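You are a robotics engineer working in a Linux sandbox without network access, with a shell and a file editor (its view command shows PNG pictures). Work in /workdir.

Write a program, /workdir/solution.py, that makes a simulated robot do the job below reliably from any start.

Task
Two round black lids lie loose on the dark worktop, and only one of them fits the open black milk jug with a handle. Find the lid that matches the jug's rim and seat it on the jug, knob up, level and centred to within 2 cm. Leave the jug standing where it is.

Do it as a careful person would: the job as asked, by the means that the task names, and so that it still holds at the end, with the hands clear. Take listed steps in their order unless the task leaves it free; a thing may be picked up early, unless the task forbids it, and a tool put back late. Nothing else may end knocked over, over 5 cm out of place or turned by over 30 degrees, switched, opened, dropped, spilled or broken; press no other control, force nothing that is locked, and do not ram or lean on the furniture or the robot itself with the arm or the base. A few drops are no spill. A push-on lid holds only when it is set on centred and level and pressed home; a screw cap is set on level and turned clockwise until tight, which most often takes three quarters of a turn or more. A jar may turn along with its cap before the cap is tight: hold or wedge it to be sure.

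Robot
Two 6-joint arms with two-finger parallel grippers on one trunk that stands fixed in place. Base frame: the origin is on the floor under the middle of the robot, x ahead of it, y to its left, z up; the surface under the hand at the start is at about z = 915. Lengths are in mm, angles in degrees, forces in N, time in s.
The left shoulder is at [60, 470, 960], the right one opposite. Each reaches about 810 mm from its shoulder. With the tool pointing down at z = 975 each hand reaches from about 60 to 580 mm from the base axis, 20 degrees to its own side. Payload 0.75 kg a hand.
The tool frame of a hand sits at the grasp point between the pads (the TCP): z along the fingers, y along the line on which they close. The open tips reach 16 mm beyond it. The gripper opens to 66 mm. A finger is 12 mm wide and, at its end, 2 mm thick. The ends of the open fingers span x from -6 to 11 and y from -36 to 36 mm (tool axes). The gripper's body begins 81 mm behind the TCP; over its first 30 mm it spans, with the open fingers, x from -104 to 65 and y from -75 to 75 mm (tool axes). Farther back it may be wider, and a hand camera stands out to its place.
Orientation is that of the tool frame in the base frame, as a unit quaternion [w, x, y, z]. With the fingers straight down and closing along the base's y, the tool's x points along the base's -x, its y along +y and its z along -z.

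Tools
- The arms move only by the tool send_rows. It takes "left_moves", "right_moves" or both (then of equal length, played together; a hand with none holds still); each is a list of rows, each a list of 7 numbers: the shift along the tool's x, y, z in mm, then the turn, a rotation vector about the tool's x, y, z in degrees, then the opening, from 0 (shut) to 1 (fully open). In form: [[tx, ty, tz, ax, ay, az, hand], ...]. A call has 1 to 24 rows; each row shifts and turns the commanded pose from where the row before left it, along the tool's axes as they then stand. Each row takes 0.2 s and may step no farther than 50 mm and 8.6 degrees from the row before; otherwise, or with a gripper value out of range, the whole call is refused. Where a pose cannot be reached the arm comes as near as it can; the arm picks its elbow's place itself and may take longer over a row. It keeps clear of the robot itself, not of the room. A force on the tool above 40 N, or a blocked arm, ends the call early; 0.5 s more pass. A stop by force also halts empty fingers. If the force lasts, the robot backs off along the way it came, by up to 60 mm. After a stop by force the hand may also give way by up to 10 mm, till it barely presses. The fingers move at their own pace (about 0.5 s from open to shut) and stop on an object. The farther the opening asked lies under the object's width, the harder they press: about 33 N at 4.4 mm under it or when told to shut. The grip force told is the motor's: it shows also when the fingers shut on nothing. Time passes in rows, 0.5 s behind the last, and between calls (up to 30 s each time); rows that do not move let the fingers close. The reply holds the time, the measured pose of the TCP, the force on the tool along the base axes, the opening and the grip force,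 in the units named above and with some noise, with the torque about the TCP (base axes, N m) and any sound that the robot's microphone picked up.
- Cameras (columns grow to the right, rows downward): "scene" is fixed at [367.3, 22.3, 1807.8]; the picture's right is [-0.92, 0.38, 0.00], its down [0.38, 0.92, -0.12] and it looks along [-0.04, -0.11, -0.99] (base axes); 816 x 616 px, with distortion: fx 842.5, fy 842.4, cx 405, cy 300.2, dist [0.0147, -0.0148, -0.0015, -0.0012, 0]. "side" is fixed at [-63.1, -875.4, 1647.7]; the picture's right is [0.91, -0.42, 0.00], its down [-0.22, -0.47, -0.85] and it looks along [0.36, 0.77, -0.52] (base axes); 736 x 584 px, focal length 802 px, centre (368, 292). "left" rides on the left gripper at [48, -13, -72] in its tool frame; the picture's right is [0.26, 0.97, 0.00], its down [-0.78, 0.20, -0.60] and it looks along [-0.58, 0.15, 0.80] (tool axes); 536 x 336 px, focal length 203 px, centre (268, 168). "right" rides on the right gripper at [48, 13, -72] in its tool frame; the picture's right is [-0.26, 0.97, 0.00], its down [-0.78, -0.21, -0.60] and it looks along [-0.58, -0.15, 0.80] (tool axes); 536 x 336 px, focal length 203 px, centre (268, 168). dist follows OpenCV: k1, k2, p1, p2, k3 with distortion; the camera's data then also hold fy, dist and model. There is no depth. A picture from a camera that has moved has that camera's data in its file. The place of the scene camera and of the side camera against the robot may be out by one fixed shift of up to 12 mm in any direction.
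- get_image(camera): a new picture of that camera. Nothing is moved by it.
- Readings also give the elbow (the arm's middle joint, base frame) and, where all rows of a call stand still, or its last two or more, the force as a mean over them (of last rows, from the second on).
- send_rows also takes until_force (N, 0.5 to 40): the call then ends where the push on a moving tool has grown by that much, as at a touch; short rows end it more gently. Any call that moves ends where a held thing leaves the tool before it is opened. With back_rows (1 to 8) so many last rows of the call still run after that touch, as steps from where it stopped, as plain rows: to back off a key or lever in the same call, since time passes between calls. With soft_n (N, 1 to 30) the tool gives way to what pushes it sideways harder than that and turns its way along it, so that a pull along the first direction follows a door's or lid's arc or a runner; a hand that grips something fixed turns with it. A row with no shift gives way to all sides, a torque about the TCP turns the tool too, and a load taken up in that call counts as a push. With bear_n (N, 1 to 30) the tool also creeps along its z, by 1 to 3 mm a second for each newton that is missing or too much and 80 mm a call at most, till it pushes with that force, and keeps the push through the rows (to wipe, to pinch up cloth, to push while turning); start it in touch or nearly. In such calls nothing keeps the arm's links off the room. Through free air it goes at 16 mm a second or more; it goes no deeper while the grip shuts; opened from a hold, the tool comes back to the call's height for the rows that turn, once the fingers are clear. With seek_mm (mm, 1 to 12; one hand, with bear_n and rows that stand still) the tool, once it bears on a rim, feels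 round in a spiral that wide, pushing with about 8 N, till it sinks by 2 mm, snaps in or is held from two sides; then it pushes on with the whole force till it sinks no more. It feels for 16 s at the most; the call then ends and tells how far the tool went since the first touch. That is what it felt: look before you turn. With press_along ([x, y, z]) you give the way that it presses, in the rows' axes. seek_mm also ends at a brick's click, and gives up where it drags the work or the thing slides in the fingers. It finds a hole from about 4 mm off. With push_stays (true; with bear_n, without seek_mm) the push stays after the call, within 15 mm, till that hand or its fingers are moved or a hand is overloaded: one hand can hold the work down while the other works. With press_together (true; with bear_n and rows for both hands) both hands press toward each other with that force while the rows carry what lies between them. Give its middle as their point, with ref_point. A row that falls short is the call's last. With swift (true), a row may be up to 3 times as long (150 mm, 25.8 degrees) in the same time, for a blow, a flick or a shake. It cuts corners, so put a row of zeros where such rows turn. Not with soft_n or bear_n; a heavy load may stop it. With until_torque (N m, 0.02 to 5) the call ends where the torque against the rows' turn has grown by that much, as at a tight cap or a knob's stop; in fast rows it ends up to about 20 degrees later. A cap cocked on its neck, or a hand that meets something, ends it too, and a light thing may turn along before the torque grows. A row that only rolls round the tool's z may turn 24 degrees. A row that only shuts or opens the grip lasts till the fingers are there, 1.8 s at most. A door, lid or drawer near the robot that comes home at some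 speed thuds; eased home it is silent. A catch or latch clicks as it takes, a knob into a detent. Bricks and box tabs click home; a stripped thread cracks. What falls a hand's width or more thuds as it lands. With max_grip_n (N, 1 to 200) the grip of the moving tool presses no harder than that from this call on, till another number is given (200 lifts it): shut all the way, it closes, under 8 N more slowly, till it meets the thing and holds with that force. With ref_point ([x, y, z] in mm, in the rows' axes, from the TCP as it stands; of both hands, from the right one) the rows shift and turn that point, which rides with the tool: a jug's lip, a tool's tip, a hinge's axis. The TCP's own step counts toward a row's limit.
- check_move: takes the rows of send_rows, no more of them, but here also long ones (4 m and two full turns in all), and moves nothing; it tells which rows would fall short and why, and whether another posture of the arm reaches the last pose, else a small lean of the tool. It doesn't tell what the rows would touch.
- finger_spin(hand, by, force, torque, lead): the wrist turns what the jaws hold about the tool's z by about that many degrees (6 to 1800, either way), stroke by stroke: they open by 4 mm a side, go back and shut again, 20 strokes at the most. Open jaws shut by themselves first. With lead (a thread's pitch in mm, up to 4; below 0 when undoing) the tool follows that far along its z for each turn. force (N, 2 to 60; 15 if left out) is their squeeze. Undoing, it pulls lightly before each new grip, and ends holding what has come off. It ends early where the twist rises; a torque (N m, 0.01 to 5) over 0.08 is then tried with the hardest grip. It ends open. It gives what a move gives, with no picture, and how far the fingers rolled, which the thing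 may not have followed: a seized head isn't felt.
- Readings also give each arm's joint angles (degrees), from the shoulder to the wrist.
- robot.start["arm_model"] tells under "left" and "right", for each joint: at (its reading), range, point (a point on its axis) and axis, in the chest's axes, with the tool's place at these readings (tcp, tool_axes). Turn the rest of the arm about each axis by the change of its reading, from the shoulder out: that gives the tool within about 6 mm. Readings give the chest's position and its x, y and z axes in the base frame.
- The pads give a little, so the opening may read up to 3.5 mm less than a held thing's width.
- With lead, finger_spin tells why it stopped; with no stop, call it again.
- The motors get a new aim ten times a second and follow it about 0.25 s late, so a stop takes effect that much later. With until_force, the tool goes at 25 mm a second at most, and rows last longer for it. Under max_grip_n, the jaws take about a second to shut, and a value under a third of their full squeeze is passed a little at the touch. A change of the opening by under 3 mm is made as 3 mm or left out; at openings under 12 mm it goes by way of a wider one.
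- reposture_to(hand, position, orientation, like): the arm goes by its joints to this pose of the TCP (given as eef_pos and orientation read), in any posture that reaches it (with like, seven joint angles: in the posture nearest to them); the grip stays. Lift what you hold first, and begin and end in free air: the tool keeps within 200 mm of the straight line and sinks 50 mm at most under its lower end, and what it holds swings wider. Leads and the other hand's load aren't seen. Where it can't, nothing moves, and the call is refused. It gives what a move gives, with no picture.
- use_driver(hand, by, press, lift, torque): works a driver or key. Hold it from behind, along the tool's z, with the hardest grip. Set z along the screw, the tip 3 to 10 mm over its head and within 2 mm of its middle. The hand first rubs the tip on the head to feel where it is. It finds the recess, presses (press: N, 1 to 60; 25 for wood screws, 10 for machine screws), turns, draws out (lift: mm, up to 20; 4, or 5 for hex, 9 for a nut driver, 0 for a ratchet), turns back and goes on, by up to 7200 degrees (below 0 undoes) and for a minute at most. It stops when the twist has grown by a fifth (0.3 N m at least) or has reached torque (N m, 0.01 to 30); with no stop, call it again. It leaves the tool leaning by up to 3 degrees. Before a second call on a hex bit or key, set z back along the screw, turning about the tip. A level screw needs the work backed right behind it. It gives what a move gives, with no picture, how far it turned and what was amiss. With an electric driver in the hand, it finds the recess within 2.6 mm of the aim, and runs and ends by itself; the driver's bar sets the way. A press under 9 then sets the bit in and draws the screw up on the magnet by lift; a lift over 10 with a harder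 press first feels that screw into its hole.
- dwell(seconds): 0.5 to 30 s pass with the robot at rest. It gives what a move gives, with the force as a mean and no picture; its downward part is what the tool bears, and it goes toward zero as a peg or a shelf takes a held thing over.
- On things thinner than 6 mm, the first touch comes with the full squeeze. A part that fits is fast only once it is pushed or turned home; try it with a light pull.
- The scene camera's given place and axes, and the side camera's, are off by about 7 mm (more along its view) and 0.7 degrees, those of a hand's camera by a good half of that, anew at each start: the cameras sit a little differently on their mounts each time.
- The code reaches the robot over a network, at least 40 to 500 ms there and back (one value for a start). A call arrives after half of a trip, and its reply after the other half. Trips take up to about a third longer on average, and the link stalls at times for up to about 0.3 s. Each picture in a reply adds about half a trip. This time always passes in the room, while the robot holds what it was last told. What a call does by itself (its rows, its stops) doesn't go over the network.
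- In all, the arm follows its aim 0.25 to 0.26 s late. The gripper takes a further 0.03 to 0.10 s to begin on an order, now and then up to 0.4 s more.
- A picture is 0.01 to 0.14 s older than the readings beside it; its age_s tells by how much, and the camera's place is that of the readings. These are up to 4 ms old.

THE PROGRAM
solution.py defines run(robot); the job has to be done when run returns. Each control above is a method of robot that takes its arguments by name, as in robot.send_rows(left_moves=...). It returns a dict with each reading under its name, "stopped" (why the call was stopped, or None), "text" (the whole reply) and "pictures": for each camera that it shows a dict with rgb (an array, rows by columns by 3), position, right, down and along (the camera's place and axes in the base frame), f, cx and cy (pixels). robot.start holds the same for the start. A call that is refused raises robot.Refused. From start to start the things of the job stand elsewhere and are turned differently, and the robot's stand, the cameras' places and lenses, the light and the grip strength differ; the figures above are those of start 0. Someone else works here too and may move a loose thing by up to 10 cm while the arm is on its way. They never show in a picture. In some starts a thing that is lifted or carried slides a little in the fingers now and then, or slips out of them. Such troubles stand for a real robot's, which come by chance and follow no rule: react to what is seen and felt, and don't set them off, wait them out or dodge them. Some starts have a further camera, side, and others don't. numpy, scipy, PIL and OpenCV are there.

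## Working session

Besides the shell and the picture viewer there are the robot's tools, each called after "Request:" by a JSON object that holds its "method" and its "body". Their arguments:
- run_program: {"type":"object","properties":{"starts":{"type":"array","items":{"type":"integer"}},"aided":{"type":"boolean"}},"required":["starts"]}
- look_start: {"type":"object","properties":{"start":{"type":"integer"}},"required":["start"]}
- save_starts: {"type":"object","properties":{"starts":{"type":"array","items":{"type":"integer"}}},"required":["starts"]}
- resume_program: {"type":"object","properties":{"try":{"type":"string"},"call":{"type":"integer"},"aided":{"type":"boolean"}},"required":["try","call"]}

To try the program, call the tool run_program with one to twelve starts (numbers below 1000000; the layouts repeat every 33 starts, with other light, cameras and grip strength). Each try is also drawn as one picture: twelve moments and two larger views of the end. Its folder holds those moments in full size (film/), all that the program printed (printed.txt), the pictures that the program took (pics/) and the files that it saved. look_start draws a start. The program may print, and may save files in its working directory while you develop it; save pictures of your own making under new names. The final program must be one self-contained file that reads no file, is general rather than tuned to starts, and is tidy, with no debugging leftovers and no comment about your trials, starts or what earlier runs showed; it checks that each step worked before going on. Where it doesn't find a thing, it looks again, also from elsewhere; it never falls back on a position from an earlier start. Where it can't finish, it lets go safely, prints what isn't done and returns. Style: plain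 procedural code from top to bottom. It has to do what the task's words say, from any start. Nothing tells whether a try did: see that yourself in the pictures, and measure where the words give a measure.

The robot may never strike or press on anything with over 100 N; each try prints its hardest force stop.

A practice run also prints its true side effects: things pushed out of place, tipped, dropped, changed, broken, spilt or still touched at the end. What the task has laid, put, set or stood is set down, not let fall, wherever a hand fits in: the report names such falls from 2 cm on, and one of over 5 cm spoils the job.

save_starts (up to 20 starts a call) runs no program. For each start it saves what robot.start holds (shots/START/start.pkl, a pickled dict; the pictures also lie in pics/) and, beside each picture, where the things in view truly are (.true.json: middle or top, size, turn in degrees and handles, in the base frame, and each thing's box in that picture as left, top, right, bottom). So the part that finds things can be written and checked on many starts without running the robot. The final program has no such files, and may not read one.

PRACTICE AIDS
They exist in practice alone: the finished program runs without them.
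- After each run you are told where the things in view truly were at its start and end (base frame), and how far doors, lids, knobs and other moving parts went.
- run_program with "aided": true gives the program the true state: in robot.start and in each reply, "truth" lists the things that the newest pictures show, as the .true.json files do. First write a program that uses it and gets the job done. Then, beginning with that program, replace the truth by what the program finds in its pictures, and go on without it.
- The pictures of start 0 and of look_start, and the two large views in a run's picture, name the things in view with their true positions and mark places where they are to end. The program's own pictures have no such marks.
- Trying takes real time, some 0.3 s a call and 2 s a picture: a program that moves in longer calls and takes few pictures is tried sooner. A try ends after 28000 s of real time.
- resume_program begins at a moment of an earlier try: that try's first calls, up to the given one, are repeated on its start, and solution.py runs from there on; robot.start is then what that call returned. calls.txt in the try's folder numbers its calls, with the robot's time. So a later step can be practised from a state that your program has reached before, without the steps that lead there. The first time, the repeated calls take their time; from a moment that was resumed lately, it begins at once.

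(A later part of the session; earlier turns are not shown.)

Request:
{"method": "run_program", "body": {"starts": [33,35,37,40,41,44,45,47,48,49], "aided": true}}

```text
start 33: the program ran to its end; ended at 96 s after 61 calls; force stops 0; side effects: none; picture: runs/018_start33/film.png
truly, at the start (base frame, mm): frother lid middle [362.0, -175.0, 932.0], turned 5.0 degrees; frother jug middle [520.0, -42.0, 970.0], turned -20.0 degrees; capsule lid middle [578.0, -200.0, 1147.0], turned to -0.0 degrees (shut 0.0, open 100.0); blender lid middle [410.0, -360.0, 934.0], turned 0.0 degrees; used mug middle [473.0, 291.0, 961.0], turned 40.0 degrees; used plate middle [520.0, 500.0, 927.0], turned 40.0 degrees; frother whisk middle [500.0, -35.0, 929.0], turned to 0.0 degrees (shut 0.0, open 360.0); long coffee button middle [680.0, -226.0, 1142.0], slid to -0.0 (shut 0.0, open 2.0); short coffee button middle [680.0, -174.0, 1142.0], slid to -0.0 (shut 0.0, open 2.0); capsule coffee machine middle [658.0, -200.0, 1027.0], turned -90.0 degrees
truly, at the end (base frame, mm): frother lid middle [500.0, -35.0, 1036.0], turned 13.0 degrees; frother jug middle [520.0, -42.0, 970.0], turned -20.0 degrees; blender lid middle [410.0, -360.0, 934.0], turned 0.0 degrees; used mug middle [473.0, 291.0, 961.0], turned 40.0 degrees
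truly, parts that move: capsule lid turns from 0 (shut) to 100 (open) degrees: -0 at the start, -0 to -0 on the way, -0 at the end; frother whisk turns from 0 (shut) to 360 (open) degrees: 0 at the start, 0 to 0 on the way, 0 at the end; long coffee button slides from 0 (shut) to 2 (open) mm: -0 at the start, -0 to -0 on the way, -0 at the end; short coffee button slides from 0 (shut) to 2 (open) mm: -0 at the start, -0 to -0 on the way, -0 at the end; frother button slides from 0 (shut) to 2 (open) mm: -0 at the start, -0 to -0 on the way, -0 at the end
plan left t 58 cost 1.5  az -65 el 48 -> az -58 el 55
lined up 15 calls h 8.2 miss [-0.7  0.7] tilt 2.0 0.38 0.64 slid 2
depth 55 0.5 tilt 2.5 (1039.0, 3)
depth 57 4.3 tilt 1.2 (1036.0, 0)
The lid is seated on the jug.
time 95.4 calls 61 pics 10 stops 0

start 35: the program ran to its end; ended at 94 s after 45 calls; force stops 0; side effects: none; picture: runs/018_start35/film.png
truly, at the start (base frame, mm): frother lid middle [437.0, -220.0, 932.0], turned 78.0 degrees; frother jug middle [572.0, -41.0, 970.0], turned 141.0 degrees; blender lid middle [510.0, -360.0, 934.0], turned 0.0 degrees; dishwasher wash button middle [398.0, 360.0, 830.0], slid to -0.0 (shut 0.0, open 2.0); dishwasher rinse button middle [398.0, 310.0, 830.0], slid to -0.0 (shut 0.0, open 2.0); used mug middle [573.0, 291.0, 961.0], turned 40.0 degrees; capsule lid middle [678.0, -200.0, 1147.0], turned to -0.0 degrees (shut 0.0, open 100.0); frother whisk middle [588.0, -54.0, 929.0], turned to 0.0 degrees (shut 0.0, open 360.0); used plate middle [620.0, 500.0, 927.0], turned 40.0 degrees
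truly, at the end (base frame, mm): frother lid middle [589.0, -53.0, 1036.0], turned 83.0 degrees; frother jug middle [572.0, -41.0, 970.0], turned 141.0 degrees; blender lid middle [510.0, -360.0, 934.0], turned 0.0 degrees
truly, parts that move: dishwasher wash button slides from 0 (shut) to 2 (open) mm: -0 at the start, -0 to -0 on the way, -0 at the end; dishwasher rinse button slides from 0 (shut) to 2 (open) mm: -0 at the start, -0 to -0 on the way, -0 at the end; capsule lid turns from 0 (shut) to 100 (open) degrees: -0 at the start, -0 to -0 on the way, -0 at the end; frother whisk turns from 0 (shut) to 360 (open) degrees: 0 at the start, 0 to 0 on the way, 0 at the end; frother button slides from 0 (shut) to 2 (open) mm: -0 at the start, -0 to -0 on the way, -0 at the end; short coffee button slides from 0 (shut) to 2 (open) mm: -0 at the start, -0 to -0 on the way, -0 at the end; long coffee button slides from 0 (shut) to 2 (open) mm: -0 at the start, -0 to -0 on the way, -0 at the end; pot cupboard right door turns from 0 (shut) to 88 (open) degrees: 0 at the start, 0 to 0 on the way, 0 at the end
plan right t 61 cost 8.1  az -5 el 109 -> az -1 el 30
lined up 8 calls h 12.7 miss [0.2 0.7] tilt 1.3 0.38 0.63 slid -0
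depth 39 1.7 tilt 2.2 (1038.0, 3)
depth 41 4.6 tilt 0.3 (1036.0, 0)
The lid is seated on the jug.
time 93.9 calls 45 pics 12 stops 0

start 37: the program ran to its end; ended at 73 s after 45 calls; force stops 0; side effects: none; picture: runs/018_start37/film.png
truly, at the start (base frame, mm): frother lid middle [549.0, -215.0, 932.0], turned 39.0 degrees; frother jug middle [548.0, 27.0, 970.0], turned 30.0 degrees; frother whisk middle [530.0, 16.0, 929.0], turned to 0.0 degrees (shut 0.0, open 360.0); dishwasher rinse button middle [448.0, 260.0, 830.0], slid to -0.0 (shut 0.0, open 2.0); used mug middle [623.0, 241.0, 961.0], turned 40.0 degrees; blender lid middle [560.0, -410.0, 934.0], turned 0.0 degrees; capsule lid middle [728.0, -250.0, 1147.0], turned to -0.0 degrees (shut 0.0, open 100.0)
truly, at the end (base frame, mm): frother lid middle [532.0, 16.0, 1036.0], turned 103.0 degrees; frother jug middle [548.0, 26.0, 970.0], turned 30.0 degrees
truly, parts that move: frother whisk turns from 0 (shut) to 360 (open) degrees: 0 at the start, 0 to 0 on the way, 0 at the end; dishwasher rinse button slides from 0 (shut) to 2 (open) mm: -0 at the start, -0 to -0 on the way, -0 at the end; capsule lid turns from 0 (shut) to 100 (open) degrees: -0 at the start, -0 to -0 on the way, -0 at the end; short coffee button slides from 0 (shut) to 2 (open) mm: -0 at the start, -0 to -0 on the way, -0 at the end; frother button slides from 0 (shut) to 2 (open) mm: -0 at the start, -0 to -0 on the way, -0 at the end; long coffee button slides from 0 (shut) to 2 (open) mm: -0 at the start, -0 to -0 on the way, -0 at the end
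plan right t 55 cost 2.0  az -19 el 76 -> az 52 el 48
lined up 15 calls h 12.8 miss [0.3 0.3] tilt 0.1 0.39 0.60 slid 0
depth 39 3.6 tilt 1.0 (1036.0, 1)
depth 41 3.8 tilt 0.8 (1036.0, 0)
The lid is seated on the jug.
time 73.2 calls 45 pics 11 stops 0

start 40: the program ran to its end; ended at 82 s after 43 calls; force stops 0; side effects: none; picture: runs/018_start40/film.png
truly, at the start (base frame, mm): frother lid middle [436.0, -136.0, 932.0], turned -68.0 degrees; frother jug middle [475.0, 81.0, 970.0], turned -92.0 degrees; frother whisk middle [476.0, 102.0, 929.0], turned to 0.0 degrees (shut 0.0, open 360.0); used mug middle [573.0, 291.0, 961.0], turned 40.0 degrees; blender lid middle [510.0, -360.0, 934.0], turned 0.0 degrees; dishwasher rinse button middle [398.0, 310.0, 830.0], slid to -0.0 (shut 0.0, open 2.0); capsule lid middle [678.0, -200.0, 1147.0], turned to -0.0 degrees (shut 0.0, open 100.0); dishwasher wash button middle [398.0, 360.0, 830.0], slid to -0.0 (shut 0.0, open 2.0)
truly, at the end (base frame, mm): frother lid middle [477.0, 103.0, 1036.0], turned -40.0 degrees; frother jug middle [476.0, 81.0, 970.0], turned -92.0 degrees; dishwasher wash button middle [398.0, 360.0, 830.0], slid to -0.0 (shut 0.0, open 2.0); blender lid middle [510.0, -360.0, 934.0], turned 0.0 degrees; dishwasher rinse button middle [398.0, 310.0, 830.0], slid to -0.0 (shut 0.0, open 2.0)
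truly, parts that move: frother whisk turns from 0 (shut) to 360 (open) degrees: 0 at the start, 0 to 0 on the way, 0 at the end; dishwasher rinse button slides from 0 (shut) to 2 (open) mm: -0 at the start, -0 to -0 on the way, -0 at the end; capsule lid turns from 0 (shut) to 100 (open) degrees: -0 at the start, -0 to -0 on the way, -0 at the end; dishwasher wash button slides from 0 (shut) to 2 (open) mm: -0 at the start, -0 to -0 on the way, -0 at the end; frother button slides from 0 (shut) to 2 (open) mm: -0 at the start, -0 to -0 on the way, -0 at the end; pot cupboard left door turns from 0 (shut) to 88 (open) degrees: 0 at the start, 0 to 0 on the way, 0 at the end
plan right t 55 cost 0.2  az 27 el 109 -> az 54 el 39
lined up 10 calls h 9.8 miss [0.2 1. ] tilt 0.6 0.35 0.50 slid -1
depth 37 5.0 tilt 0.4 (1036.0, 0)
depth 39 5.2 tilt 0.1 (1036.0, 0)
The lid is seated on the jug.
time 81.1 calls 43 pics 10 stops 0

start 41: the program ran to its end; ended at 93 s after 58 calls; force stops 0; side effects: none; picture: runs/018_start41/film.png
truly, at the start (base frame, mm): frother lid middle [486.0, -164.0, 932.0], turned 106.0 degrees; frother jug middle [509.0, -1.0, 970.0], turned -22.0 degrees; frother whisk middle [490.0, 7.0, 929.0], turned to 0.0 degrees (shut 0.0, open 360.0); used mug middle [573.0, 241.0, 961.0], turned 40.0 degrees; dishwasher rinse button middle [398.0, 260.0, 830.0], slid to -0.0 (shut 0.0, open 2.0); blender lid middle [510.0, -410.0, 934.0], turned 0.0 degrees; capsule lid middle [678.0, -250.0, 1147.0], turned to -0.0 degrees (shut 0.0, open 100.0)
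truly, at the end (base frame, mm): frother lid middle [489.0, 8.0, 1036.0], turned 144.0 degrees; frother jug middle [509.0, -1.0, 970.0], turned -22.0 degrees; blender lid middle [510.0, -410.0, 934.0], turned 0.0 degrees
truly, parts that move: frother whisk turns from 0 (shut) to 360 (open) degrees: 0 at the start, 0 to 0 on the way, -0 at the end; dishwasher rinse button slides from 0 (shut) to 2 (open) mm: -0 at the start, -0 to -0 on the way, -0 at the end; capsule lid turns from 0 (shut) to 100 (open) degrees: -0 at the start, -0 to -0 on the way, -0 at the end; frother button slides from 0 (shut) to 2 (open) mm: -0 at the start, -0 to -0 on the way, -0 at the end; pot cupboard left door turns from 0 (shut) to 88 (open) degrees: 0 at the start, 0 to 0 on the way, 0 at the end
plan right t 55 cost 0.3  az 10 el 100 -> az 45 el 62
lined up 22 calls h 11.9 miss [ 0.  -0.3] tilt 0.3 0.43 0.64 slid 0
depth 52 4.3 tilt 0.2 (1036.0, 1)
depth 54 4.1 tilt 0.9 (1036.0, 0)
The lid is seated on the jug.
time 92.7 calls 58 pics 12 stops 0

start 44: the program ran to its end; ended at 82 s after 52 calls; force stops 0; side effects: none; picture: runs/018_start44/film.png
truly, at the start (base frame, mm): frother lid middle [456.0, -177.0, 932.0], turned -88.0 degrees; frother jug middle [473.0, 5.0, 970.0], turned -113.0 degrees; frother whisk middle [481.0, 24.0, 929.0], turned to 0.0 degrees (shut 0.0, open 360.0); blender lid middle [510.0, -410.0, 934.0], turned 0.0 degrees; used mug middle [573.0, 241.0, 961.0], turned 40.0 degrees; capsule lid middle [678.0, -250.0, 1147.0], turned to -0.0 degrees (shut 0.0, open 100.0)
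truly, at the end (base frame, mm): frother lid middle [482.0, 25.0, 1036.0], turned -50.0 degrees; frother jug middle [473.0, 5.0, 970.0], turned -113.0 degrees; blender lid middle [510.0, -410.0, 934.0], turned 0.0 degrees
truly, parts that move: frother whisk turns from 0 (shut) to 360 (open) degrees: 0 at the start, 0 to 0 on the way, -0 at the end; capsule lid turns from 0 (shut) to 100 (open) degrees: -0 at the start, -0 to -0 on the way, -0 at the end; short coffee button slides from 0 (shut) to 2 (open) mm: -0 at the start, -0 to -0 on the way, -0 at the end; frother button slides from 0 (shut) to 2 (open) mm: -0 at the start, -0 to -0 on the way, -0 at the end; long coffee button slides from 0 (shut) to 2 (open) mm: -0 at the start, -0 to -0 on the way, -0 at the end; pot cupboard left door turns from 0 (shut) to 88 (open) degrees: 0 at the start, 0 to 0 on the way, 0 at the end
plan right t 55 cost 0.3  az 12 el 108 -> az 49 el 63
lined up 20 calls h 10.6 miss [0.  0.7] tilt 0.1 0.31 0.54 slid -4
depth 46 4.5 tilt 0.4 (1037.0, 1)
depth 48 5.3 tilt 0.4 (1036.0, 0)
The lid is seated on the jug.
time 81.6 calls 52 pics 11 stops 0

start 45: the program ran to its end; ended at 95 s after 48 calls; force stops 0; side effects: none; picture: runs/018_start45/film.png
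truly, at the start (base frame, mm): frother lid middle [422.0, -124.0, 932.0], turned -6.0 degrees; frother jug middle [565.0, 209.0, 970.0], turned 7.0 degrees; frother whisk middle [544.0, 206.0, 929.0], turned to 0.0 degrees (shut 0.0, open 360.0); blender lid middle [510.0, -310.0, 934.0], turned 0.0 degrees; capsule lid middle [678.0, -150.0, 1147.0], turned to -0.0 degrees (shut 0.0, open 100.0); used mug middle [573.0, 341.0, 961.0], turned 40.0 degrees; dishwasher rinse button middle [398.0, 360.0, 830.0], slid to -0.0 (shut 0.0, open 2.0)
truly, at the end (base frame, mm): frother lid middle [544.0, 204.0, 1036.0], turned 60.0 degrees; frother jug middle [565.0, 209.0, 970.0], turned 7.0 degrees; blender lid middle [510.0, -310.0, 934.0], turned 0.0 degrees
truly, parts that move: frother whisk turns from 0 (shut) to 360 (open) degrees: 0 at the start, 0 to 0 on the way, 0 at the end; capsule lid turns from 0 (shut) to 100 (open) degrees: -0 at the start, -0 to -0 on the way, -0 at the end; dishwasher rinse button slides from 0 (shut) to 2 (open) mm: -0 at the start, -0 to -0 on the way, -0 at the end; dishwasher wash button slides from 0 (shut) to 2 (open) mm: -0 at the start, -0 to -0 on the way, -0 at the end; frother button slides from 0 (shut) to 2 (open) mm: -0 at the start, -0 to -0 on the way, -0 at the end; short coffee button slides from 0 (shut) to 2 (open) mm: -0 at the start, -0 to -0 on the way, -0 at the end; long coffee button slides from 0 (shut) to 2 (open) mm: -0 at the start, -0 to -0 on the way, -0 at the end
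plan left t 55 cost 1.2  az -57 el 51 -> az 14 el 73
lined up 13 calls h 11.9 miss [-1.1 -0.1] tilt 0.5 0.36 0.48 slid -0
depth 42 1.8 tilt 2.2 (1037.0, 2)
depth 44 4.4 tilt 0.8 (1036.0, 0)
The lid is seated on the jug.
time 94.1 calls 48 pics 10 stops 0

start 47: the program ran to its end; ended at 101 s after 49 calls; force stops 3, the hardest at 40 N; side effects: none; picture: runs/018_start47/film.png
truly, at the start (base frame, mm): frother lid middle [514.0, -104.0, 932.0], turned 11.0 degrees; frother jug middle [602.0, 57.0, 970.0], turned 25.0 degrees; frother whisk middle [583.0, 48.0, 929.0], turned to 0.0 degrees (shut 0.0, open 360.0); used mug middle [573.0, 291.0, 961.0], turned 40.0 degrees; blender lid middle [510.0, -360.0, 934.0], turned 0.0 degrees; dishwasher rinse button middle [398.0, 310.0, 830.0], slid to -0.0 (shut 0.0, open 2.0); capsule lid middle [678.0, -200.0, 1147.0], turned to -0.0 degrees (shut 0.0, open 100.0); dishwasher wash button middle [398.0, 360.0, 830.0], slid to -0.0 (shut 0.0, open 2.0)
truly, at the end (base frame, mm): frother lid middle [584.0, 48.0, 1036.0], turned 32.0 degrees; frother jug middle [602.0, 57.0, 970.0], turned 25.0 degrees; dishwasher wash button middle [398.0, 360.0, 830.0], slid to -0.0 (shut 0.0, open 2.0); blender lid middle [510.0, -360.0, 934.0], turned 0.0 degrees; dishwasher rinse button middle [398.0, 310.0, 830.0], slid to -0.0 (shut 0.0, open 2.0)
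truly, parts that move: frother whisk turns from 0 (shut) to 360 (open) degrees: 0 at the start, 0 to 0 on the way, 0 at the end; dishwasher rinse button slides from 0 (shut) to 2 (open) mm: -0 at the start, -0 to -0 on the way, -0 at the end; capsule lid turns from 0 (shut) to 100 (open) degrees: -0 at the start, -0 to -0 on the way, -0 at the end; dishwasher wash button slides from 0 (shut) to 2 (open) mm: -0 at the start, -0 to -0 on the way, -0 at the end; frother button slides from 0 (shut) to 2 (open) mm: -0 at the start, -0 to -0 on the way, -0 at the end; short coffee button slides from 0 (shut) to 2 (open) mm: -0 at the start, -0 to -0 on the way, -0 at the end; long coffee button slides from 0 (shut) to 2 (open) mm: -0 at the start, -0 to -0 on the way, -0 at the end; pot cupboard left door turns from 0 (shut) to 88 (open) degrees: 0 at the start, 0 to 0 on the way, 0 at the end
plan right t 58 cost 2.2  az 17 el 90 -> az 38 el 27
lined up 9 calls h 12.9 miss [ 0.8 -0.4] tilt 1.7 0.39 0.53 slid 1
depth 43 4.8 tilt 0.7 (1036.0, 0)
depth 45 5.0 tilt 0.2 (1036.0, 0)
The lid is seated on the jug.
time 100.0 calls 49 pics 11 stops 3

start 48: the program ran to its end; ended at 107 s after 53 calls; force stops 0; side effects: none; picture: runs/018_start48/film.png
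truly, at the start (base frame, mm): frother lid middle [425.0, -24.0, 932.0], turned 100.0 degrees; frother jug middle [602.0, 74.0, 970.0], turned -95.0 degrees; used mug middle [573.0, 291.0, 961.0], turned 40.0 degrees; dishwasher rinse button middle [398.0, 310.0, 830.0], slid to -0.0 (shut 0.0, open 2.0); frother whisk middle [604.0, 95.0, 929.0], turned to 0.0 degrees (shut 0.0, open 360.0); blender lid middle [510.0, -360.0, 934.0], turned 0.0 degrees; capsule lid middle [678.0, -200.0, 1147.0], turned to -0.0 degrees (shut 0.0, open 100.0); dishwasher wash button middle [398.0, 360.0, 830.0], slid to -0.0 (shut 0.0, open 2.0)
truly, at the end (base frame, mm): frother lid middle [606.0, 95.0, 1036.0], turned 153.0 degrees; frother jug middle [602.0, 74.0, 970.0], turned -95.0 degrees; blender lid middle [510.0, -360.0, 934.0], turned 0.0 degrees
truly, parts that move: dishwasher rinse button slides from 0 (shut) to 2 (open) mm: -0 at the start, -0 to -0 on the way, -0 at the end; frother whisk turns from 0 (shut) to 360 (open) degrees: 0 at the start, 0 to 0 on the way, -0 at the end; capsule lid turns from 0 (shut) to 100 (open) degrees: -0 at the start, -0 to -0 on the way, -0 at the end; dishwasher wash button slides from 0 (shut) to 2 (open) mm: -0 at the start, -0 to -0 on the way, -0 at the end; frother button slides from 0 (shut) to 2 (open) mm: -0 at the start, -0 to -0 on the way, -0 at the end; short coffee button slides from 0 (shut) to 2 (open) mm: -0 at the start, -0 to -0 on the way, -0 at the end; long coffee button slides from 0 (shut) to 2 (open) mm: -0 at the start, -0 to -0 on the way, -0 at the end; pot cupboard left door turns from 0 (shut) to 88 (open) degrees: 0 at the start, 0 to 0 on the way, 0 at the end
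plan left t 55 cost 12.0  az -65 el 78 -> az -4 el 36
Looking again, as the lid is not where it was seen.
plan left t 55 cost 12.1  az -59 el 52 -> az -4 el 36
lined up 11 calls h 10.1 miss [-0.1 -0.5] tilt 1.6 0.38 0.47 slid 1
depth 47 1.2 tilt 2.1 (1037.0, 2)
depth 49 4.0 tilt 0.2 (1036.0, 0)
The lid is seated on the jug.
time 106.5 calls 53 pics 13 stops 0

start 49: the program ran to its end; ended at 73 s after 46 calls; force stops 0; side effects: none; picture: runs/018_start49/film.png
truly, at the start (base frame, mm): frother lid middle [394.0, -132.0, 932.0], turned -97.0 degrees; frother jug middle [416.0, 135.0, 970.0], turned -149.0 degrees; frother whisk middle [434.0, 146.0, 929.0], turned to 0.0 degrees (shut 0.0, open 360.0); capsule lid middle [578.0, -200.0, 1147.0], turned to -0.0 degrees (shut 0.0, open 100.0); used mug middle [473.0, 291.0, 961.0], turned 40.0 degrees; blender lid middle [410.0, -360.0, 934.0], turned 0.0 degrees; short coffee button middle [680.0, -174.0, 1142.0], slid to -0.0 (shut 0.0, open 2.0); frother button middle [623.0, 55.0, 935.0], slid to -0.0 (shut 0.0, open 2.0); capsule coffee machine middle [658.0, -200.0, 1027.0], turned -90.0 degrees; long coffee button middle [680.0, -226.0, 1142.0], slid to -0.0 (shut 0.0, open 2.0)
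truly, at the end (base frame, mm): frother lid middle [433.0, 146.0, 1036.0], turned -40.0 degrees; frother jug middle [416.0, 135.0, 970.0], turned -149.0 degrees; blender lid middle [410.0, -360.0, 934.0], turned 0.0 degrees; used mug middle [473.0, 291.0, 961.0], turned 40.0 degrees; used plate middle [520.0, 500.0, 927.0], turned 40.0 degrees
truly, parts that move: frother whisk turns from 0 (shut) to 360 (open) degrees: 0 at the start, 0 to 0 on the way, -0 at the end; capsule lid turns from 0 (shut) to 100 (open) degrees: -0 at the start, -0 to -0 on the way, -0 at the end; short coffee button slides from 0 (shut) to 2 (open) mm: -0 at the start, -0 to -0 on the way, -0 at the end; frother button slides from 0 (shut) to 2 (open) mm: -0 at the start, -0 to -0 on the way, -0 at the end; long coffee button slides from 0 (shut) to 2 (open) mm: -0 at the start, -0 to -0 on the way, -0 at the end; pot cupboard left door turns from 0 (shut) to 88 (open) degrees: 0 at the start, 0 to 0 on the way, 0 at the end
plan left t 55 cost 1.2  az -54 el 58 -> az 6 el 84
lined up 12 calls h 10.2 miss [-1.1  0. ] tilt 0.1 0.46 0.46 slid -7
depth 40 2.4 tilt 2.1 (1038.0, 2)
depth 42 4.5 tilt 1.1 (1036.0, 0)
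The lid is seated on the jug.
time 73.1 calls 46 pics 11 stops 0
```

```bash
cd /workdir; mkdir -p dev_v2; cp dev/p?.py dev/hook.py dev_v2/
```

```text
(no output)
```

Request:
{"method": "run_program", "body": {"starts": [50,57,58,59,60,62,63,64,65], "aided": true}}

```text
start 50: the program ran to its end; ended at 64 s after 39 calls; force stops 0; side effects: none; picture: runs/019_start50/film.png
truly, at the start (base frame, mm): frother lid middle [374.0, -177.0, 932.0], turned -11.0 degrees; frother jug middle [500.0, 85.0, 970.0], turned 67.0 degrees; capsule lid middle [628.0, -200.0, 1147.0], turned to -0.0 degrees (shut 0.0, open 100.0); blender lid middle [460.0, -360.0, 934.0], turned 0.0 degrees; used mug middle [523.0, 291.0, 961.0], turned 40.0 degrees; dishwasher wash button middle [348.0, 360.0, 830.0], slid to -0.0 (shut 0.0, open 2.0); used plate middle [570.0, 500.0, 927.0], turned 40.0 degrees; dishwasher rinse button middle [348.0, 310.0, 830.0], slid to -0.0 (shut 0.0, open 2.0); frother whisk middle [492.0, 66.0, 929.0], turned to 0.0 degrees (shut 0.0, open 360.0); capsule coffee machine middle [708.0, -200.0, 1027.0], turned -90.0 degrees; short coffee button middle [730.0, -174.0, 1142.0], slid to -0.0 (shut 0.0, open 2.0); long coffee button middle [730.0, -226.0, 1142.0], slid to -0.0 (shut 0.0, open 2.0)
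truly, at the end (base frame, mm): frother lid middle [494.0, 67.0, 1036.0], turned 14.0 degrees; frother jug middle [501.0, 85.0, 970.0], turned 68.0 degrees; blender lid middle [460.0, -360.0, 934.0], turned 0.0 degrees; dishwasher wash button middle [348.0, 360.0, 830.0], slid to -0.0 (shut 0.0, open 2.0); dishwasher rinse button middle [348.0, 310.0, 830.0], slid to -0.0 (shut 0.0, open 2.0); used mug middle [523.0, 291.0, 961.0], turned 40.0 degrees
truly, parts that move: capsule lid turns from 0 (shut) to 100 (open) degrees: -0 at the start, -0 to -0 on the way, -0 at the end; dishwasher wash button slides from 0 (shut) to 2 (open) mm: -0 at the start, -0 to -0 on the way, -0 at the end; dishwasher rinse button slides from 0 (shut) to 2 (open) mm: -0 at the start, -0 to -0 on the way, -0 at the end; frother whisk turns from 0 (shut) to 360 (open) degrees: 0 at the start, 0 to 0 on the way, 0 at the end; short coffee button slides from 0 (shut) to 2 (open) mm: -0 at the start, -0 to -0 on the way, -0 at the end; long coffee button slides from 0 (shut) to 2 (open) mm: -0 at the start, -0 to -0 on the way, -0 at the end; frother button slides from 0 (shut) to 2 (open) mm: -0 at the start, -0 to -0 on the way, -0 at the end
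plan right t 55 cost 0.1  az 26 el 122 -> az 51 el 44
lined up 3 calls h 12.4 miss [ 0.9 -0.1] tilt 0.1 0.45 0.59 slid -0
depth 33 3.4 tilt 0.8 (1037.0, 2)
depth 35 4.7 tilt 0.7 (1036.0, 0)
The lid is seated on the jug.
time 64.1 calls 39 pics 10 stops 0

start 57: the program ran to its end; ended at 77 s after 46 calls; force stops 0; side effects: none; picture: runs/019_start57/film.png
truly, at the start (base frame, mm): frother lid middle [524.0, -43.0, 932.0], turned 13.0 degrees; frother jug middle [677.0, 100.0, 970.0], turned 42.0 degrees; dishwasher rinse button middle [448.0, 310.0, 830.0], slid to -0.0 (shut 0.0, open 2.0); used mug middle [623.0, 291.0, 961.0], turned 40.0 degrees; dishwasher wash button middle [448.0, 360.0, 830.0], slid to -0.0 (shut 0.0, open 2.0)
truly, at the end (base frame, mm): frother lid middle [663.0, 86.0, 1036.0], turned 40.0 degrees; frother jug middle [677.0, 100.0, 970.0], turned 42.0 degrees
truly, parts that move: dishwasher rinse button slides from 0 (shut) to 2 (open) mm: -0 at the start, -0 to -0 on the way, -0 at the end; dishwasher wash button slides from 0 (shut) to 2 (open) mm: -0 at the start, -0 to -0 on the way, -0 at the end; frother whisk turns from 0 (shut) to 360 (open) degrees: 0 at the start, 0 to 0 on the way, -0 at the end; frother button slides from 0 (shut) to 2 (open) mm: -0 at the start, -0 to -0 on the way, -0 at the end; capsule lid turns from 0 (shut) to 100 (open) degrees: -0 at the start, -0 to -0 on the way, -0 at the end; short coffee button slides from 0 (shut) to 2 (open) mm: -0 at the start, -0 to -0 on the way, -0 at the end; long coffee button slides from 0 (shut) to 2 (open) mm: -0 at the start, -0 to -0 on the way, -0 at the end; pot cupboard left door turns from 0 (shut) to 88 (open)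 degrees: 0 at the start, 0 to 0 on the way, 0 at the end
plan left t 55 cost 0.8  az -55 el 57 -> az -25 el 30
lined up 11 calls h 6.1 miss [-0.4  0.2] tilt 0.5 0.43 0.61 slid -5
depth 40 5.7 tilt 0.1 (1036.0, 0)
depth 42 6.0 tilt 0.1 (1036.0, 0)
The lid is seated on the jug.
time 76.7 calls 46 pics 10 stops 0

start 58: the program ran to its end; ended at 107 s after 53 calls; force stops 0; side effects: none; picture: runs/019_start58/film.png
truly, at the start (base frame, mm): frother lid middle [478.0, -191.0, 932.0], turned -154.0 degrees; frother jug middle [453.0, 71.0, 970.0], turned 22.0 degrees; frother whisk middle [434.0, 63.0, 929.0], turned to 0.0 degrees (shut 0.0, open 360.0); blender lid middle [510.0, -360.0, 934.0], turned 0.0 degrees; capsule lid middle [678.0, -200.0, 1147.0], turned to -0.0 degrees (shut 0.0, open 100.0); used mug middle [573.0, 291.0, 961.0], turned 40.0 degrees; dishwasher rinse button middle [398.0, 310.0, 830.0], slid to -0.0 (shut 0.0, open 2.0); dishwasher wash button middle [398.0, 360.0, 830.0], slid to -0.0 (shut 0.0, open 2.0)
truly, at the end (base frame, mm): frother lid middle [434.0, 64.0, 1036.0], turned -83.0 degrees; frother jug middle [453.0, 71.0, 970.0], turned 22.0 degrees; dishwasher wash button middle [398.0, 360.0, 830.0], slid to -0.0 (shut 0.0, open 2.0); blender lid middle [510.0, -360.0, 934.0], turned 0.0 degrees; dishwasher rinse button middle [398.0, 310.0, 830.0], slid to -0.0 (shut 0.0, open 2.0)
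truly, parts that move: frother whisk turns from 0 (shut) to 360 (open) degrees: 0 at the start, 0 to 0 on the way, 0 at the end; capsule lid turns from 0 (shut) to 100 (open) degrees: -0 at the start, -0 to -0 on the way, -0 at the end; dishwasher rinse button slides from 0 (shut) to 2 (open) mm: -0 at the start, -0 to -0 on the way, -0 at the end; dishwasher wash button slides from 0 (shut) to 2 (open) mm: -0 at the start, -0 to -0 on the way, -0 at the end; short coffee button slides from 0 (shut) to 2 (open) mm: -0 at the start, -0 to -0 on the way, -0 at the end; frother button slides from 0 (shut) to 2 (open) mm: -0 at the start, -0 to -0 on the way, -0 at the end; long coffee button slides from 0 (shut) to 2 (open) mm: -0 at the start, -0 to -0 on the way, -0 at the end
plan right t 55 cost 2.0  az -12 el 91 -> az 58 el 62
lined up 19 calls h 10.4 miss [0.6 0.2] tilt 1.1 0.35 0.63 slid 0
depth 47 4.0 tilt 0.5 (1037.0, 1)
depth 49 3.9 tilt 1.5 (1036.0, 0)
The lid is seated on the jug.
time 105.6 calls 53 pics 12 stops 0

start 59: the program ran to its end; ended at 92 s after 45 calls; force stops 0; side effects: none; picture: runs/019_start59/film.png
truly, at the start (base frame, mm): frother lid middle [462.0, -132.0, 932.0], turned 72.0 degrees; frother jug middle [510.0, 61.0, 970.0], turned 118.0 degrees; frother whisk middle [520.0, 43.0, 929.0], turned to 0.0 degrees (shut 0.0, open 360.0); used mug middle [573.0, 291.0, 961.0], turned 40.0 degrees; blender lid middle [510.0, -360.0, 934.0], turned 0.0 degrees; dishwasher rinse button middle [398.0, 310.0, 830.0], slid to -0.0 (shut 0.0, open 2.0); capsule lid middle [678.0, -200.0, 1147.0], turned to -0.0 degrees (shut 0.0, open 100.0); dishwasher wash button middle [398.0, 360.0, 830.0], slid to -0.0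 (shut 0.0, open 2.0)
truly, at the end (base frame, mm): frother lid middle [520.0, 44.0, 1036.0], turned 92.0 degrees; frother jug middle [510.0, 61.0, 970.0], turned 118.0 degrees; dishwasher wash button middle [398.0, 360.0, 830.0], slid to -0.0 (shut 0.0, open 2.0); blender lid middle [510.0, -360.0, 934.0], turned 0.0 degrees; dishwasher rinse button middle [398.0, 310.0, 830.0], slid to -0.0 (shut 0.0, open 2.0)
truly, parts that move: frother whisk turns from 0 (shut) to 360 (open) degrees: 0 at the start, 0 to 0 on the way, -0 at the end; dishwasher rinse button slides from 0 (shut) to 2 (open) mm: -0 at the start, -0 to -0 on the way, -0 at the end; capsule lid turns from 0 (shut) to 100 (open) degrees: -0 at the start, -0 to -0 on the way, -0 at the end; dishwasher wash button slides from 0 (shut) to 2 (open) mm: -0 at the start, -0 to -0 on the way, -0 at the end; short coffee button slides from 0 (shut) to 2 (open) mm: -0 at the start, -0 to -0 on the way, -0 at the end; long coffee button slides from 0 (shut) to 2 (open) mm: -0 at the start, -0 to -0 on the way, -0 at the end; frother button slides from 0 (shut) to 2 (open) mm: -0 at the start, -0 to -0 on the way, -0 at the end; pot cupboard left door turns from 0 (shut) to 88 (open) degrees: 0 at the start, 0 to 0 on the way, 0 at the end
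plan right t 55 cost 0.1  az 23 el 104 -> az 46 el 48
lined up 15 calls h 12.7 miss [-0.9  0.2] tilt 0.5 0.43 0.45 slid 0
depth 39 3.4 tilt 1.2 (1037.0, 2)
depth 41 4.8 tilt 0.4 (1036.0, 0)
The lid is seated on the jug.
time 90.9 calls 45 pics 10 stops 0

start 60: the program ran to its end; ended at 85 s after 49 calls; force stops 0; side effects: none; picture: runs/019_start60/film.png
truly, at the start (base frame, mm): frother lid middle [477.0, -212.0, 932.0], turned 117.0 degrees; frother jug middle [448.0, 60.0, 970.0], turned -66.0 degrees; dishwasher wash button middle [398.0, 360.0, 830.0], slid to -0.0 (shut 0.0, open 2.0); frother whisk middle [439.0, 79.0, 929.0], turned to 0.0 degrees (shut 0.0, open 360.0); dishwasher rinse button middle [398.0, 310.0, 830.0], slid to -0.0 (shut 0.0, open 2.0); used mug middle [573.0, 291.0, 961.0], turned 40.0 degrees; used plate middle [620.0, 500.0, 927.0], turned 40.0 degrees; blender lid middle [510.0, -360.0, 934.0], turned 0.0 degrees; capsule lid middle [678.0, -200.0, 1147.0], turned to -0.0 degrees (shut 0.0, open 100.0)
truly, at the end (base frame, mm): frother lid middle [440.0, 80.0, 1036.0], turned -160.0 degrees; frother jug middle [448.0, 60.0, 970.0], turned -66.0 degrees; dishwasher wash button middle [398.0, 360.0, 830.0], slid to -0.0 (shut 0.0, open 2.0); blender lid middle [510.0, -360.0, 934.0], turned 0.0 degrees; dishwasher rinse button middle [398.0, 310.0, 830.0], slid to -0.0 (shut 0.0, open 2.0)
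truly, parts that move: dishwasher wash button slides from 0 (shut) to 2 (open) mm: -0 at the start, -0 to -0 on the way, -0 at the end; frother whisk turns from 0 (shut) to 360 (open) degrees: 0 at the start, 0 to 0 on the way, 0 at the end; dishwasher rinse button slides from 0 (shut) to 2 (open) mm: -0 at the start, -0 to -0 on the way, -0 at the end; capsule lid turns from 0 (shut) to 100 (open) degrees: -0 at the start, -0 to -0 on the way, -0 at the end; frother button slides from 0 (shut) to 2 (open) mm: -0 at the start, -0 to -0 on the way, -0 at the end; pot cupboard right door turns from 0 (shut) to 88 (open) degrees: 0 at the start, 0 to 0 on the way, 0 at the end
plan right t 55 cost 2.8  az -23 el 88 -> az 55 el 53
lined up 15 calls h 12.2 miss [ 0.3 -0.3] tilt 0.6 0.37 0.50 slid -0
depth 43 1.6 tilt 1.8 (1038.0, 2)
depth 45 4.3 tilt 1.4 (1036.0, 0)
The lid is seated on the jug.
time 84.8 calls 49 pics 11 stops 0

start 62: the program ran to its end; ended at 80 s after 39 calls; force stops 0; side effects: none; picture: runs/019_start62/film.png
truly, at the start (base frame, mm): frother lid middle [510.0, -82.0, 932.0], turned -22.0 degrees; frother jug middle [639.0, 140.0, 970.0], turned 94.0 degrees; used mug middle [573.0, 291.0, 961.0], turned 40.0 degrees; dishwasher rinse button middle [398.0, 310.0, 830.0], slid to -0.0 (shut 0.0, open 2.0); dishwasher wash button middle [398.0, 360.0, 830.0], slid to -0.0 (shut 0.0, open 2.0); frother whisk middle [640.0, 119.0, 929.0], turned to 0.0 degrees (shut 0.0, open 360.0); blender lid middle [510.0, -360.0, 934.0], turned 0.0 degrees; capsule lid middle [678.0, -200.0, 1147.0], turned to -0.0 degrees (shut 0.0, open 100.0)
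truly, at the end (base frame, mm): frother lid middle [640.0, 119.0, 1036.0], turned 45.0 degrees; frother jug middle [639.0, 140.0, 970.0], turned 94.0 degrees; blender lid middle [510.0, -360.0, 934.0], turned 0.0 degrees
truly, parts that move: dishwasher rinse button slides from 0 (shut) to 2 (open) mm: -0 at the start, -0 to -0 on the way, -0 at the end; dishwasher wash button slides from 0 (shut) to 2 (open) mm: -0 at the start, -0 to -0 on the way, -0 at the end; frother whisk turns from 0 (shut) to 360 (open) degrees: 0 at the start, 0 to 0 on the way, -0 at the end; capsule lid turns from 0 (shut) to 100 (open) degrees: -0 at the start, -0 to -0 on the way, -0 at the end; frother button slides from 0 (shut) to 2 (open) mm: -0 at the start, -0 to -0 on the way, -0 at the end; short coffee button slides from 0 (shut) to 2 (open) mm: -0 at the start, -0 to -0 on the way, -0 at the end; long coffee button slides from 0 (shut) to 2 (open) mm: -0 at the start, -0 to -0 on the way, -0 at the end; pot cupboard left door turns from 0 (shut) to 88 (open) degrees: 0 at the start, 0 to 0 on the way, 0 at the end
plan left t 58 cost 16.8  az -51 el 48 -> az 16 el 0
lined up 9 calls h 13.2 miss [ 0.4 -0.2] tilt 4.4 0.42 0.60 slid 1
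depth 33 4.4 tilt 0.8 (1037.0, 1)
depth 35 5.4 tilt 0.3 (1036.0, 0)
The lid is seated on the jug.
time 79.6 calls 39 pics 11 stops 0

start 63: the program ran to its end; ended at 114 s after 68 calls; force stops 0; side effects: none; picture: runs/019_start63/film.png
truly, at the start (base frame, mm): frother lid middle [529.0, -96.0, 932.0], turned 69.0 degrees; frother jug middle [533.0, 86.0, 970.0], turned -78.0 degrees; frother whisk middle [529.0, 106.0, 929.0], turned to 0.0 degrees (shut 0.0, open 360.0); fridge door middle [420.0, -1027.0, 1223.0], turned to -0.0 degrees (shut 0.0, open 105.0); used mug middle [623.0, 291.0, 961.0], turned 40.0 degrees
truly, at the end (base frame, mm): frother lid middle [530.0, 107.0, 1036.0], turned 97.0 degrees; frother jug middle [533.0, 86.0, 970.0], turned -78.0 degrees
truly, parts that move: frother whisk turns from 0 (shut) to 360 (open) degrees: 0 at the start, 0 to 0 on the way, 0 at the end; fridge door turns from 0 (shut) to 105 (open) degrees: -0 at the start, -0 to -0 on the way, -0 at the end; capsule lid turns from 0 (shut) to 100 (open) degrees: -0 at the start, -0 to -0 on the way, -0 at the end; short coffee button slides from 0 (shut) to 2 (open) mm: -0 at the start, -0 to -0 on the way, -0 at the end; frother button slides from 0 (shut) to 2 (open) mm: -0 at the start, -0 to -0 on the way, -0 at the end; dishwasher rinse button slides from 0 (shut) to 2 (open) mm: -0 at the start, -0 to -0 on the way, -0 at the end; long coffee button slides from 0 (shut) to 2 (open) mm: -0 at the start, -0 to -0 on the way, -0 at the end; dishwasher wash button slides from 0 (shut) to 2 (open) mm: -0 at the start, -0 to -0 on the way, -0 at the end
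plan right t 61 cost 3.6  az 22 el 85 -> az 51 el 21
lined up 36 calls h 10.4 miss [-0.2 -0.6] tilt 2.4 0.42 0.40 slid -11
depth 62 3.5 tilt 0.2 (1036.0, 0)
depth 64 3.4 tilt 0.3 (1036.0, 0)
The lid is seated on the jug.
time 113.5 calls 68 pics 12 stops 0

start 64: the program ran to its end; ended at 78 s after 42 calls; force stops 0; side effects: none; picture: runs/019_start64/film.png
truly, at the start (base frame, mm): frother lid middle [392.0, -37.0, 932.0], turned -3.0 degrees; frother jug middle [513.0, 50.0, 970.0], turned -80.0 degrees; frother whisk middle [509.0, 71.0, 929.0], turned to 0.0 degrees (shut 0.0, open 360.0); used mug middle [523.0, 291.0, 961.0], turned 40.0 degrees; capsule lid middle [628.0, -200.0, 1147.0], turned to -0.0 degrees (shut 0.0, open 100.0); blender lid middle [460.0, -360.0, 934.0], turned 0.0 degrees; dishwasher rinse button middle [348.0, 310.0, 830.0], slid to -0.0 (shut 0.0, open 2.0); dishwasher wash button middle [348.0, 360.0, 830.0], slid to -0.0 (shut 0.0, open 2.0)
truly, at the end (base frame, mm): frother lid middle [508.0, 72.0, 1036.0], turned 3.0 degrees; frother jug middle [513.0, 51.0, 970.0], turned -81.0 degrees; blender lid middle [460.0, -360.0, 934.0], turned 0.0 degrees; used mug middle [523.0, 291.0, 961.0], turned 40.0 degrees
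truly, parts that move: frother whisk turns from 0 (shut) to 360 (open) degrees: 0 at the start, 0 to 0 on the way, -0 at the end; capsule lid turns from 0 (shut) to 100 (open) degrees: -0 at the start, -0 to -0 on the way, -0 at the end; dishwasher rinse button slides from 0 (shut) to 2 (open) mm: -0 at the start, -0 to -0 on the way, -0 at the end; dishwasher wash button slides from 0 (shut) to 2 (open) mm: -0 at the start, -0 to -0 on the way, -0 at the end; short coffee button slides from 0 (shut) to 2 (open) mm: -0 at the start, -0 to -0 on the way, -0 at the end; frother button slides from 0 (shut) to 2 (open) mm: -0 at the start, -0 to -0 on the way, -0 at the end; pot cupboard left door turns from 0 (shut) to 88 (open) degrees: 0 at the start, 0 to 0 on the way, 0 at the end
plan left t 55 cost 0.2  az -40 el 79 -> az -33 el 74
lined up 2 calls h 12.0 miss [0.1 0.1] tilt 0.3 0.42 0.68 slid 1
depth 36 2.1 tilt 1.7 (1038.0, 2)
depth 38 5.1 tilt 0.2 (1036.0, 0)
The lid is seated on the jug.
time 77.4 calls 42 pics 11 stops 0

start 65: the program ran to its end; ended at 78 s after 48 calls; force stops 0; side effects: none; picture: runs/019_start65/film.png
truly, at the start (base frame, mm): frother lid middle [429.0, -43.0, 932.0], turned 111.0 degrees; frother jug middle [467.0, 105.0, 970.0], turned -35.0 degrees; frother whisk middle [450.0, 117.0, 929.0], turned to 0.0 degrees (shut 0.0, open 360.0); used mug middle [573.0, 291.0, 961.0], turned 40.0 degrees; dishwasher rinse button middle [398.0, 310.0, 830.0], slid to -0.0 (shut 0.0, open 2.0); dishwasher wash button middle [398.0, 360.0, 830.0], slid to -0.0 (shut 0.0, open 2.0); blender lid middle [510.0, -360.0, 934.0], turned 0.0 degrees; capsule lid middle [678.0, -200.0, 1147.0], turned to -0.0 degrees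 (shut 0.0, open 100.0)
truly, at the end (base frame, mm): frother lid middle [451.0, 118.0, 1036.0], turned 136.0 degrees; frother jug middle [467.0, 105.0, 970.0], turned -35.0 degrees; dishwasher wash button middle [398.0, 360.0, 830.0], slid to -0.0 (shut 0.0, open 2.0); blender lid middle [510.0, -360.0, 934.0], turned 0.0 degrees; dishwasher rinse button middle [398.0, 310.0, 830.0], slid to -0.0 (shut 0.0, open 2.0)
truly, parts that move: frother whisk turns from 0 (shut) to 360 (open) degrees: 0 at the start, 0 to 0 on the way, -0 at the end; dishwasher rinse button slides from 0 (shut) to 2 (open) mm: -0 at the start, -0 to -0 on the way, -0 at the end; dishwasher wash button slides from 0 (shut) to 2 (open) mm: -0 at the start, -0 to -0 on the way, -0 at the end; capsule lid turns from 0 (shut) to 100 (open) degrees: -0 at the start, -0 to -0 on the way, -0 at the end; frother button slides from 0 (shut) to 2 (open) mm: -0 at the start, -0 to -0 on the way, -0 at the end; short coffee button slides from 0 (shut) to 2 (open) mm: -0 at the start, -0 to -0 on the way, -0 at the end; long coffee button slides from 0 (shut) to 2 (open) mm: -0 at the start, -0 to -0 on the way, -0 at the end; pot cupboard left door turns from 0 (shut) to 88 (open) degrees: 0 at the start, 0 to 0 on the way, 0 at the end
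plan right t 55 cost 0.3  az 33 el 93 -> az 57 el 37
lined up 14 calls h 12.0 miss [0.2 0.1] tilt 0.5 0.35 0.52 slid -1
depth 42 2.5 tilt 1.0 (1037.0, 2)
depth 44 4.2 tilt 0.9 (1036.0, 0)
The lid is seated on the jug.
time 77.6 calls 48 pics 11 stops 0
```

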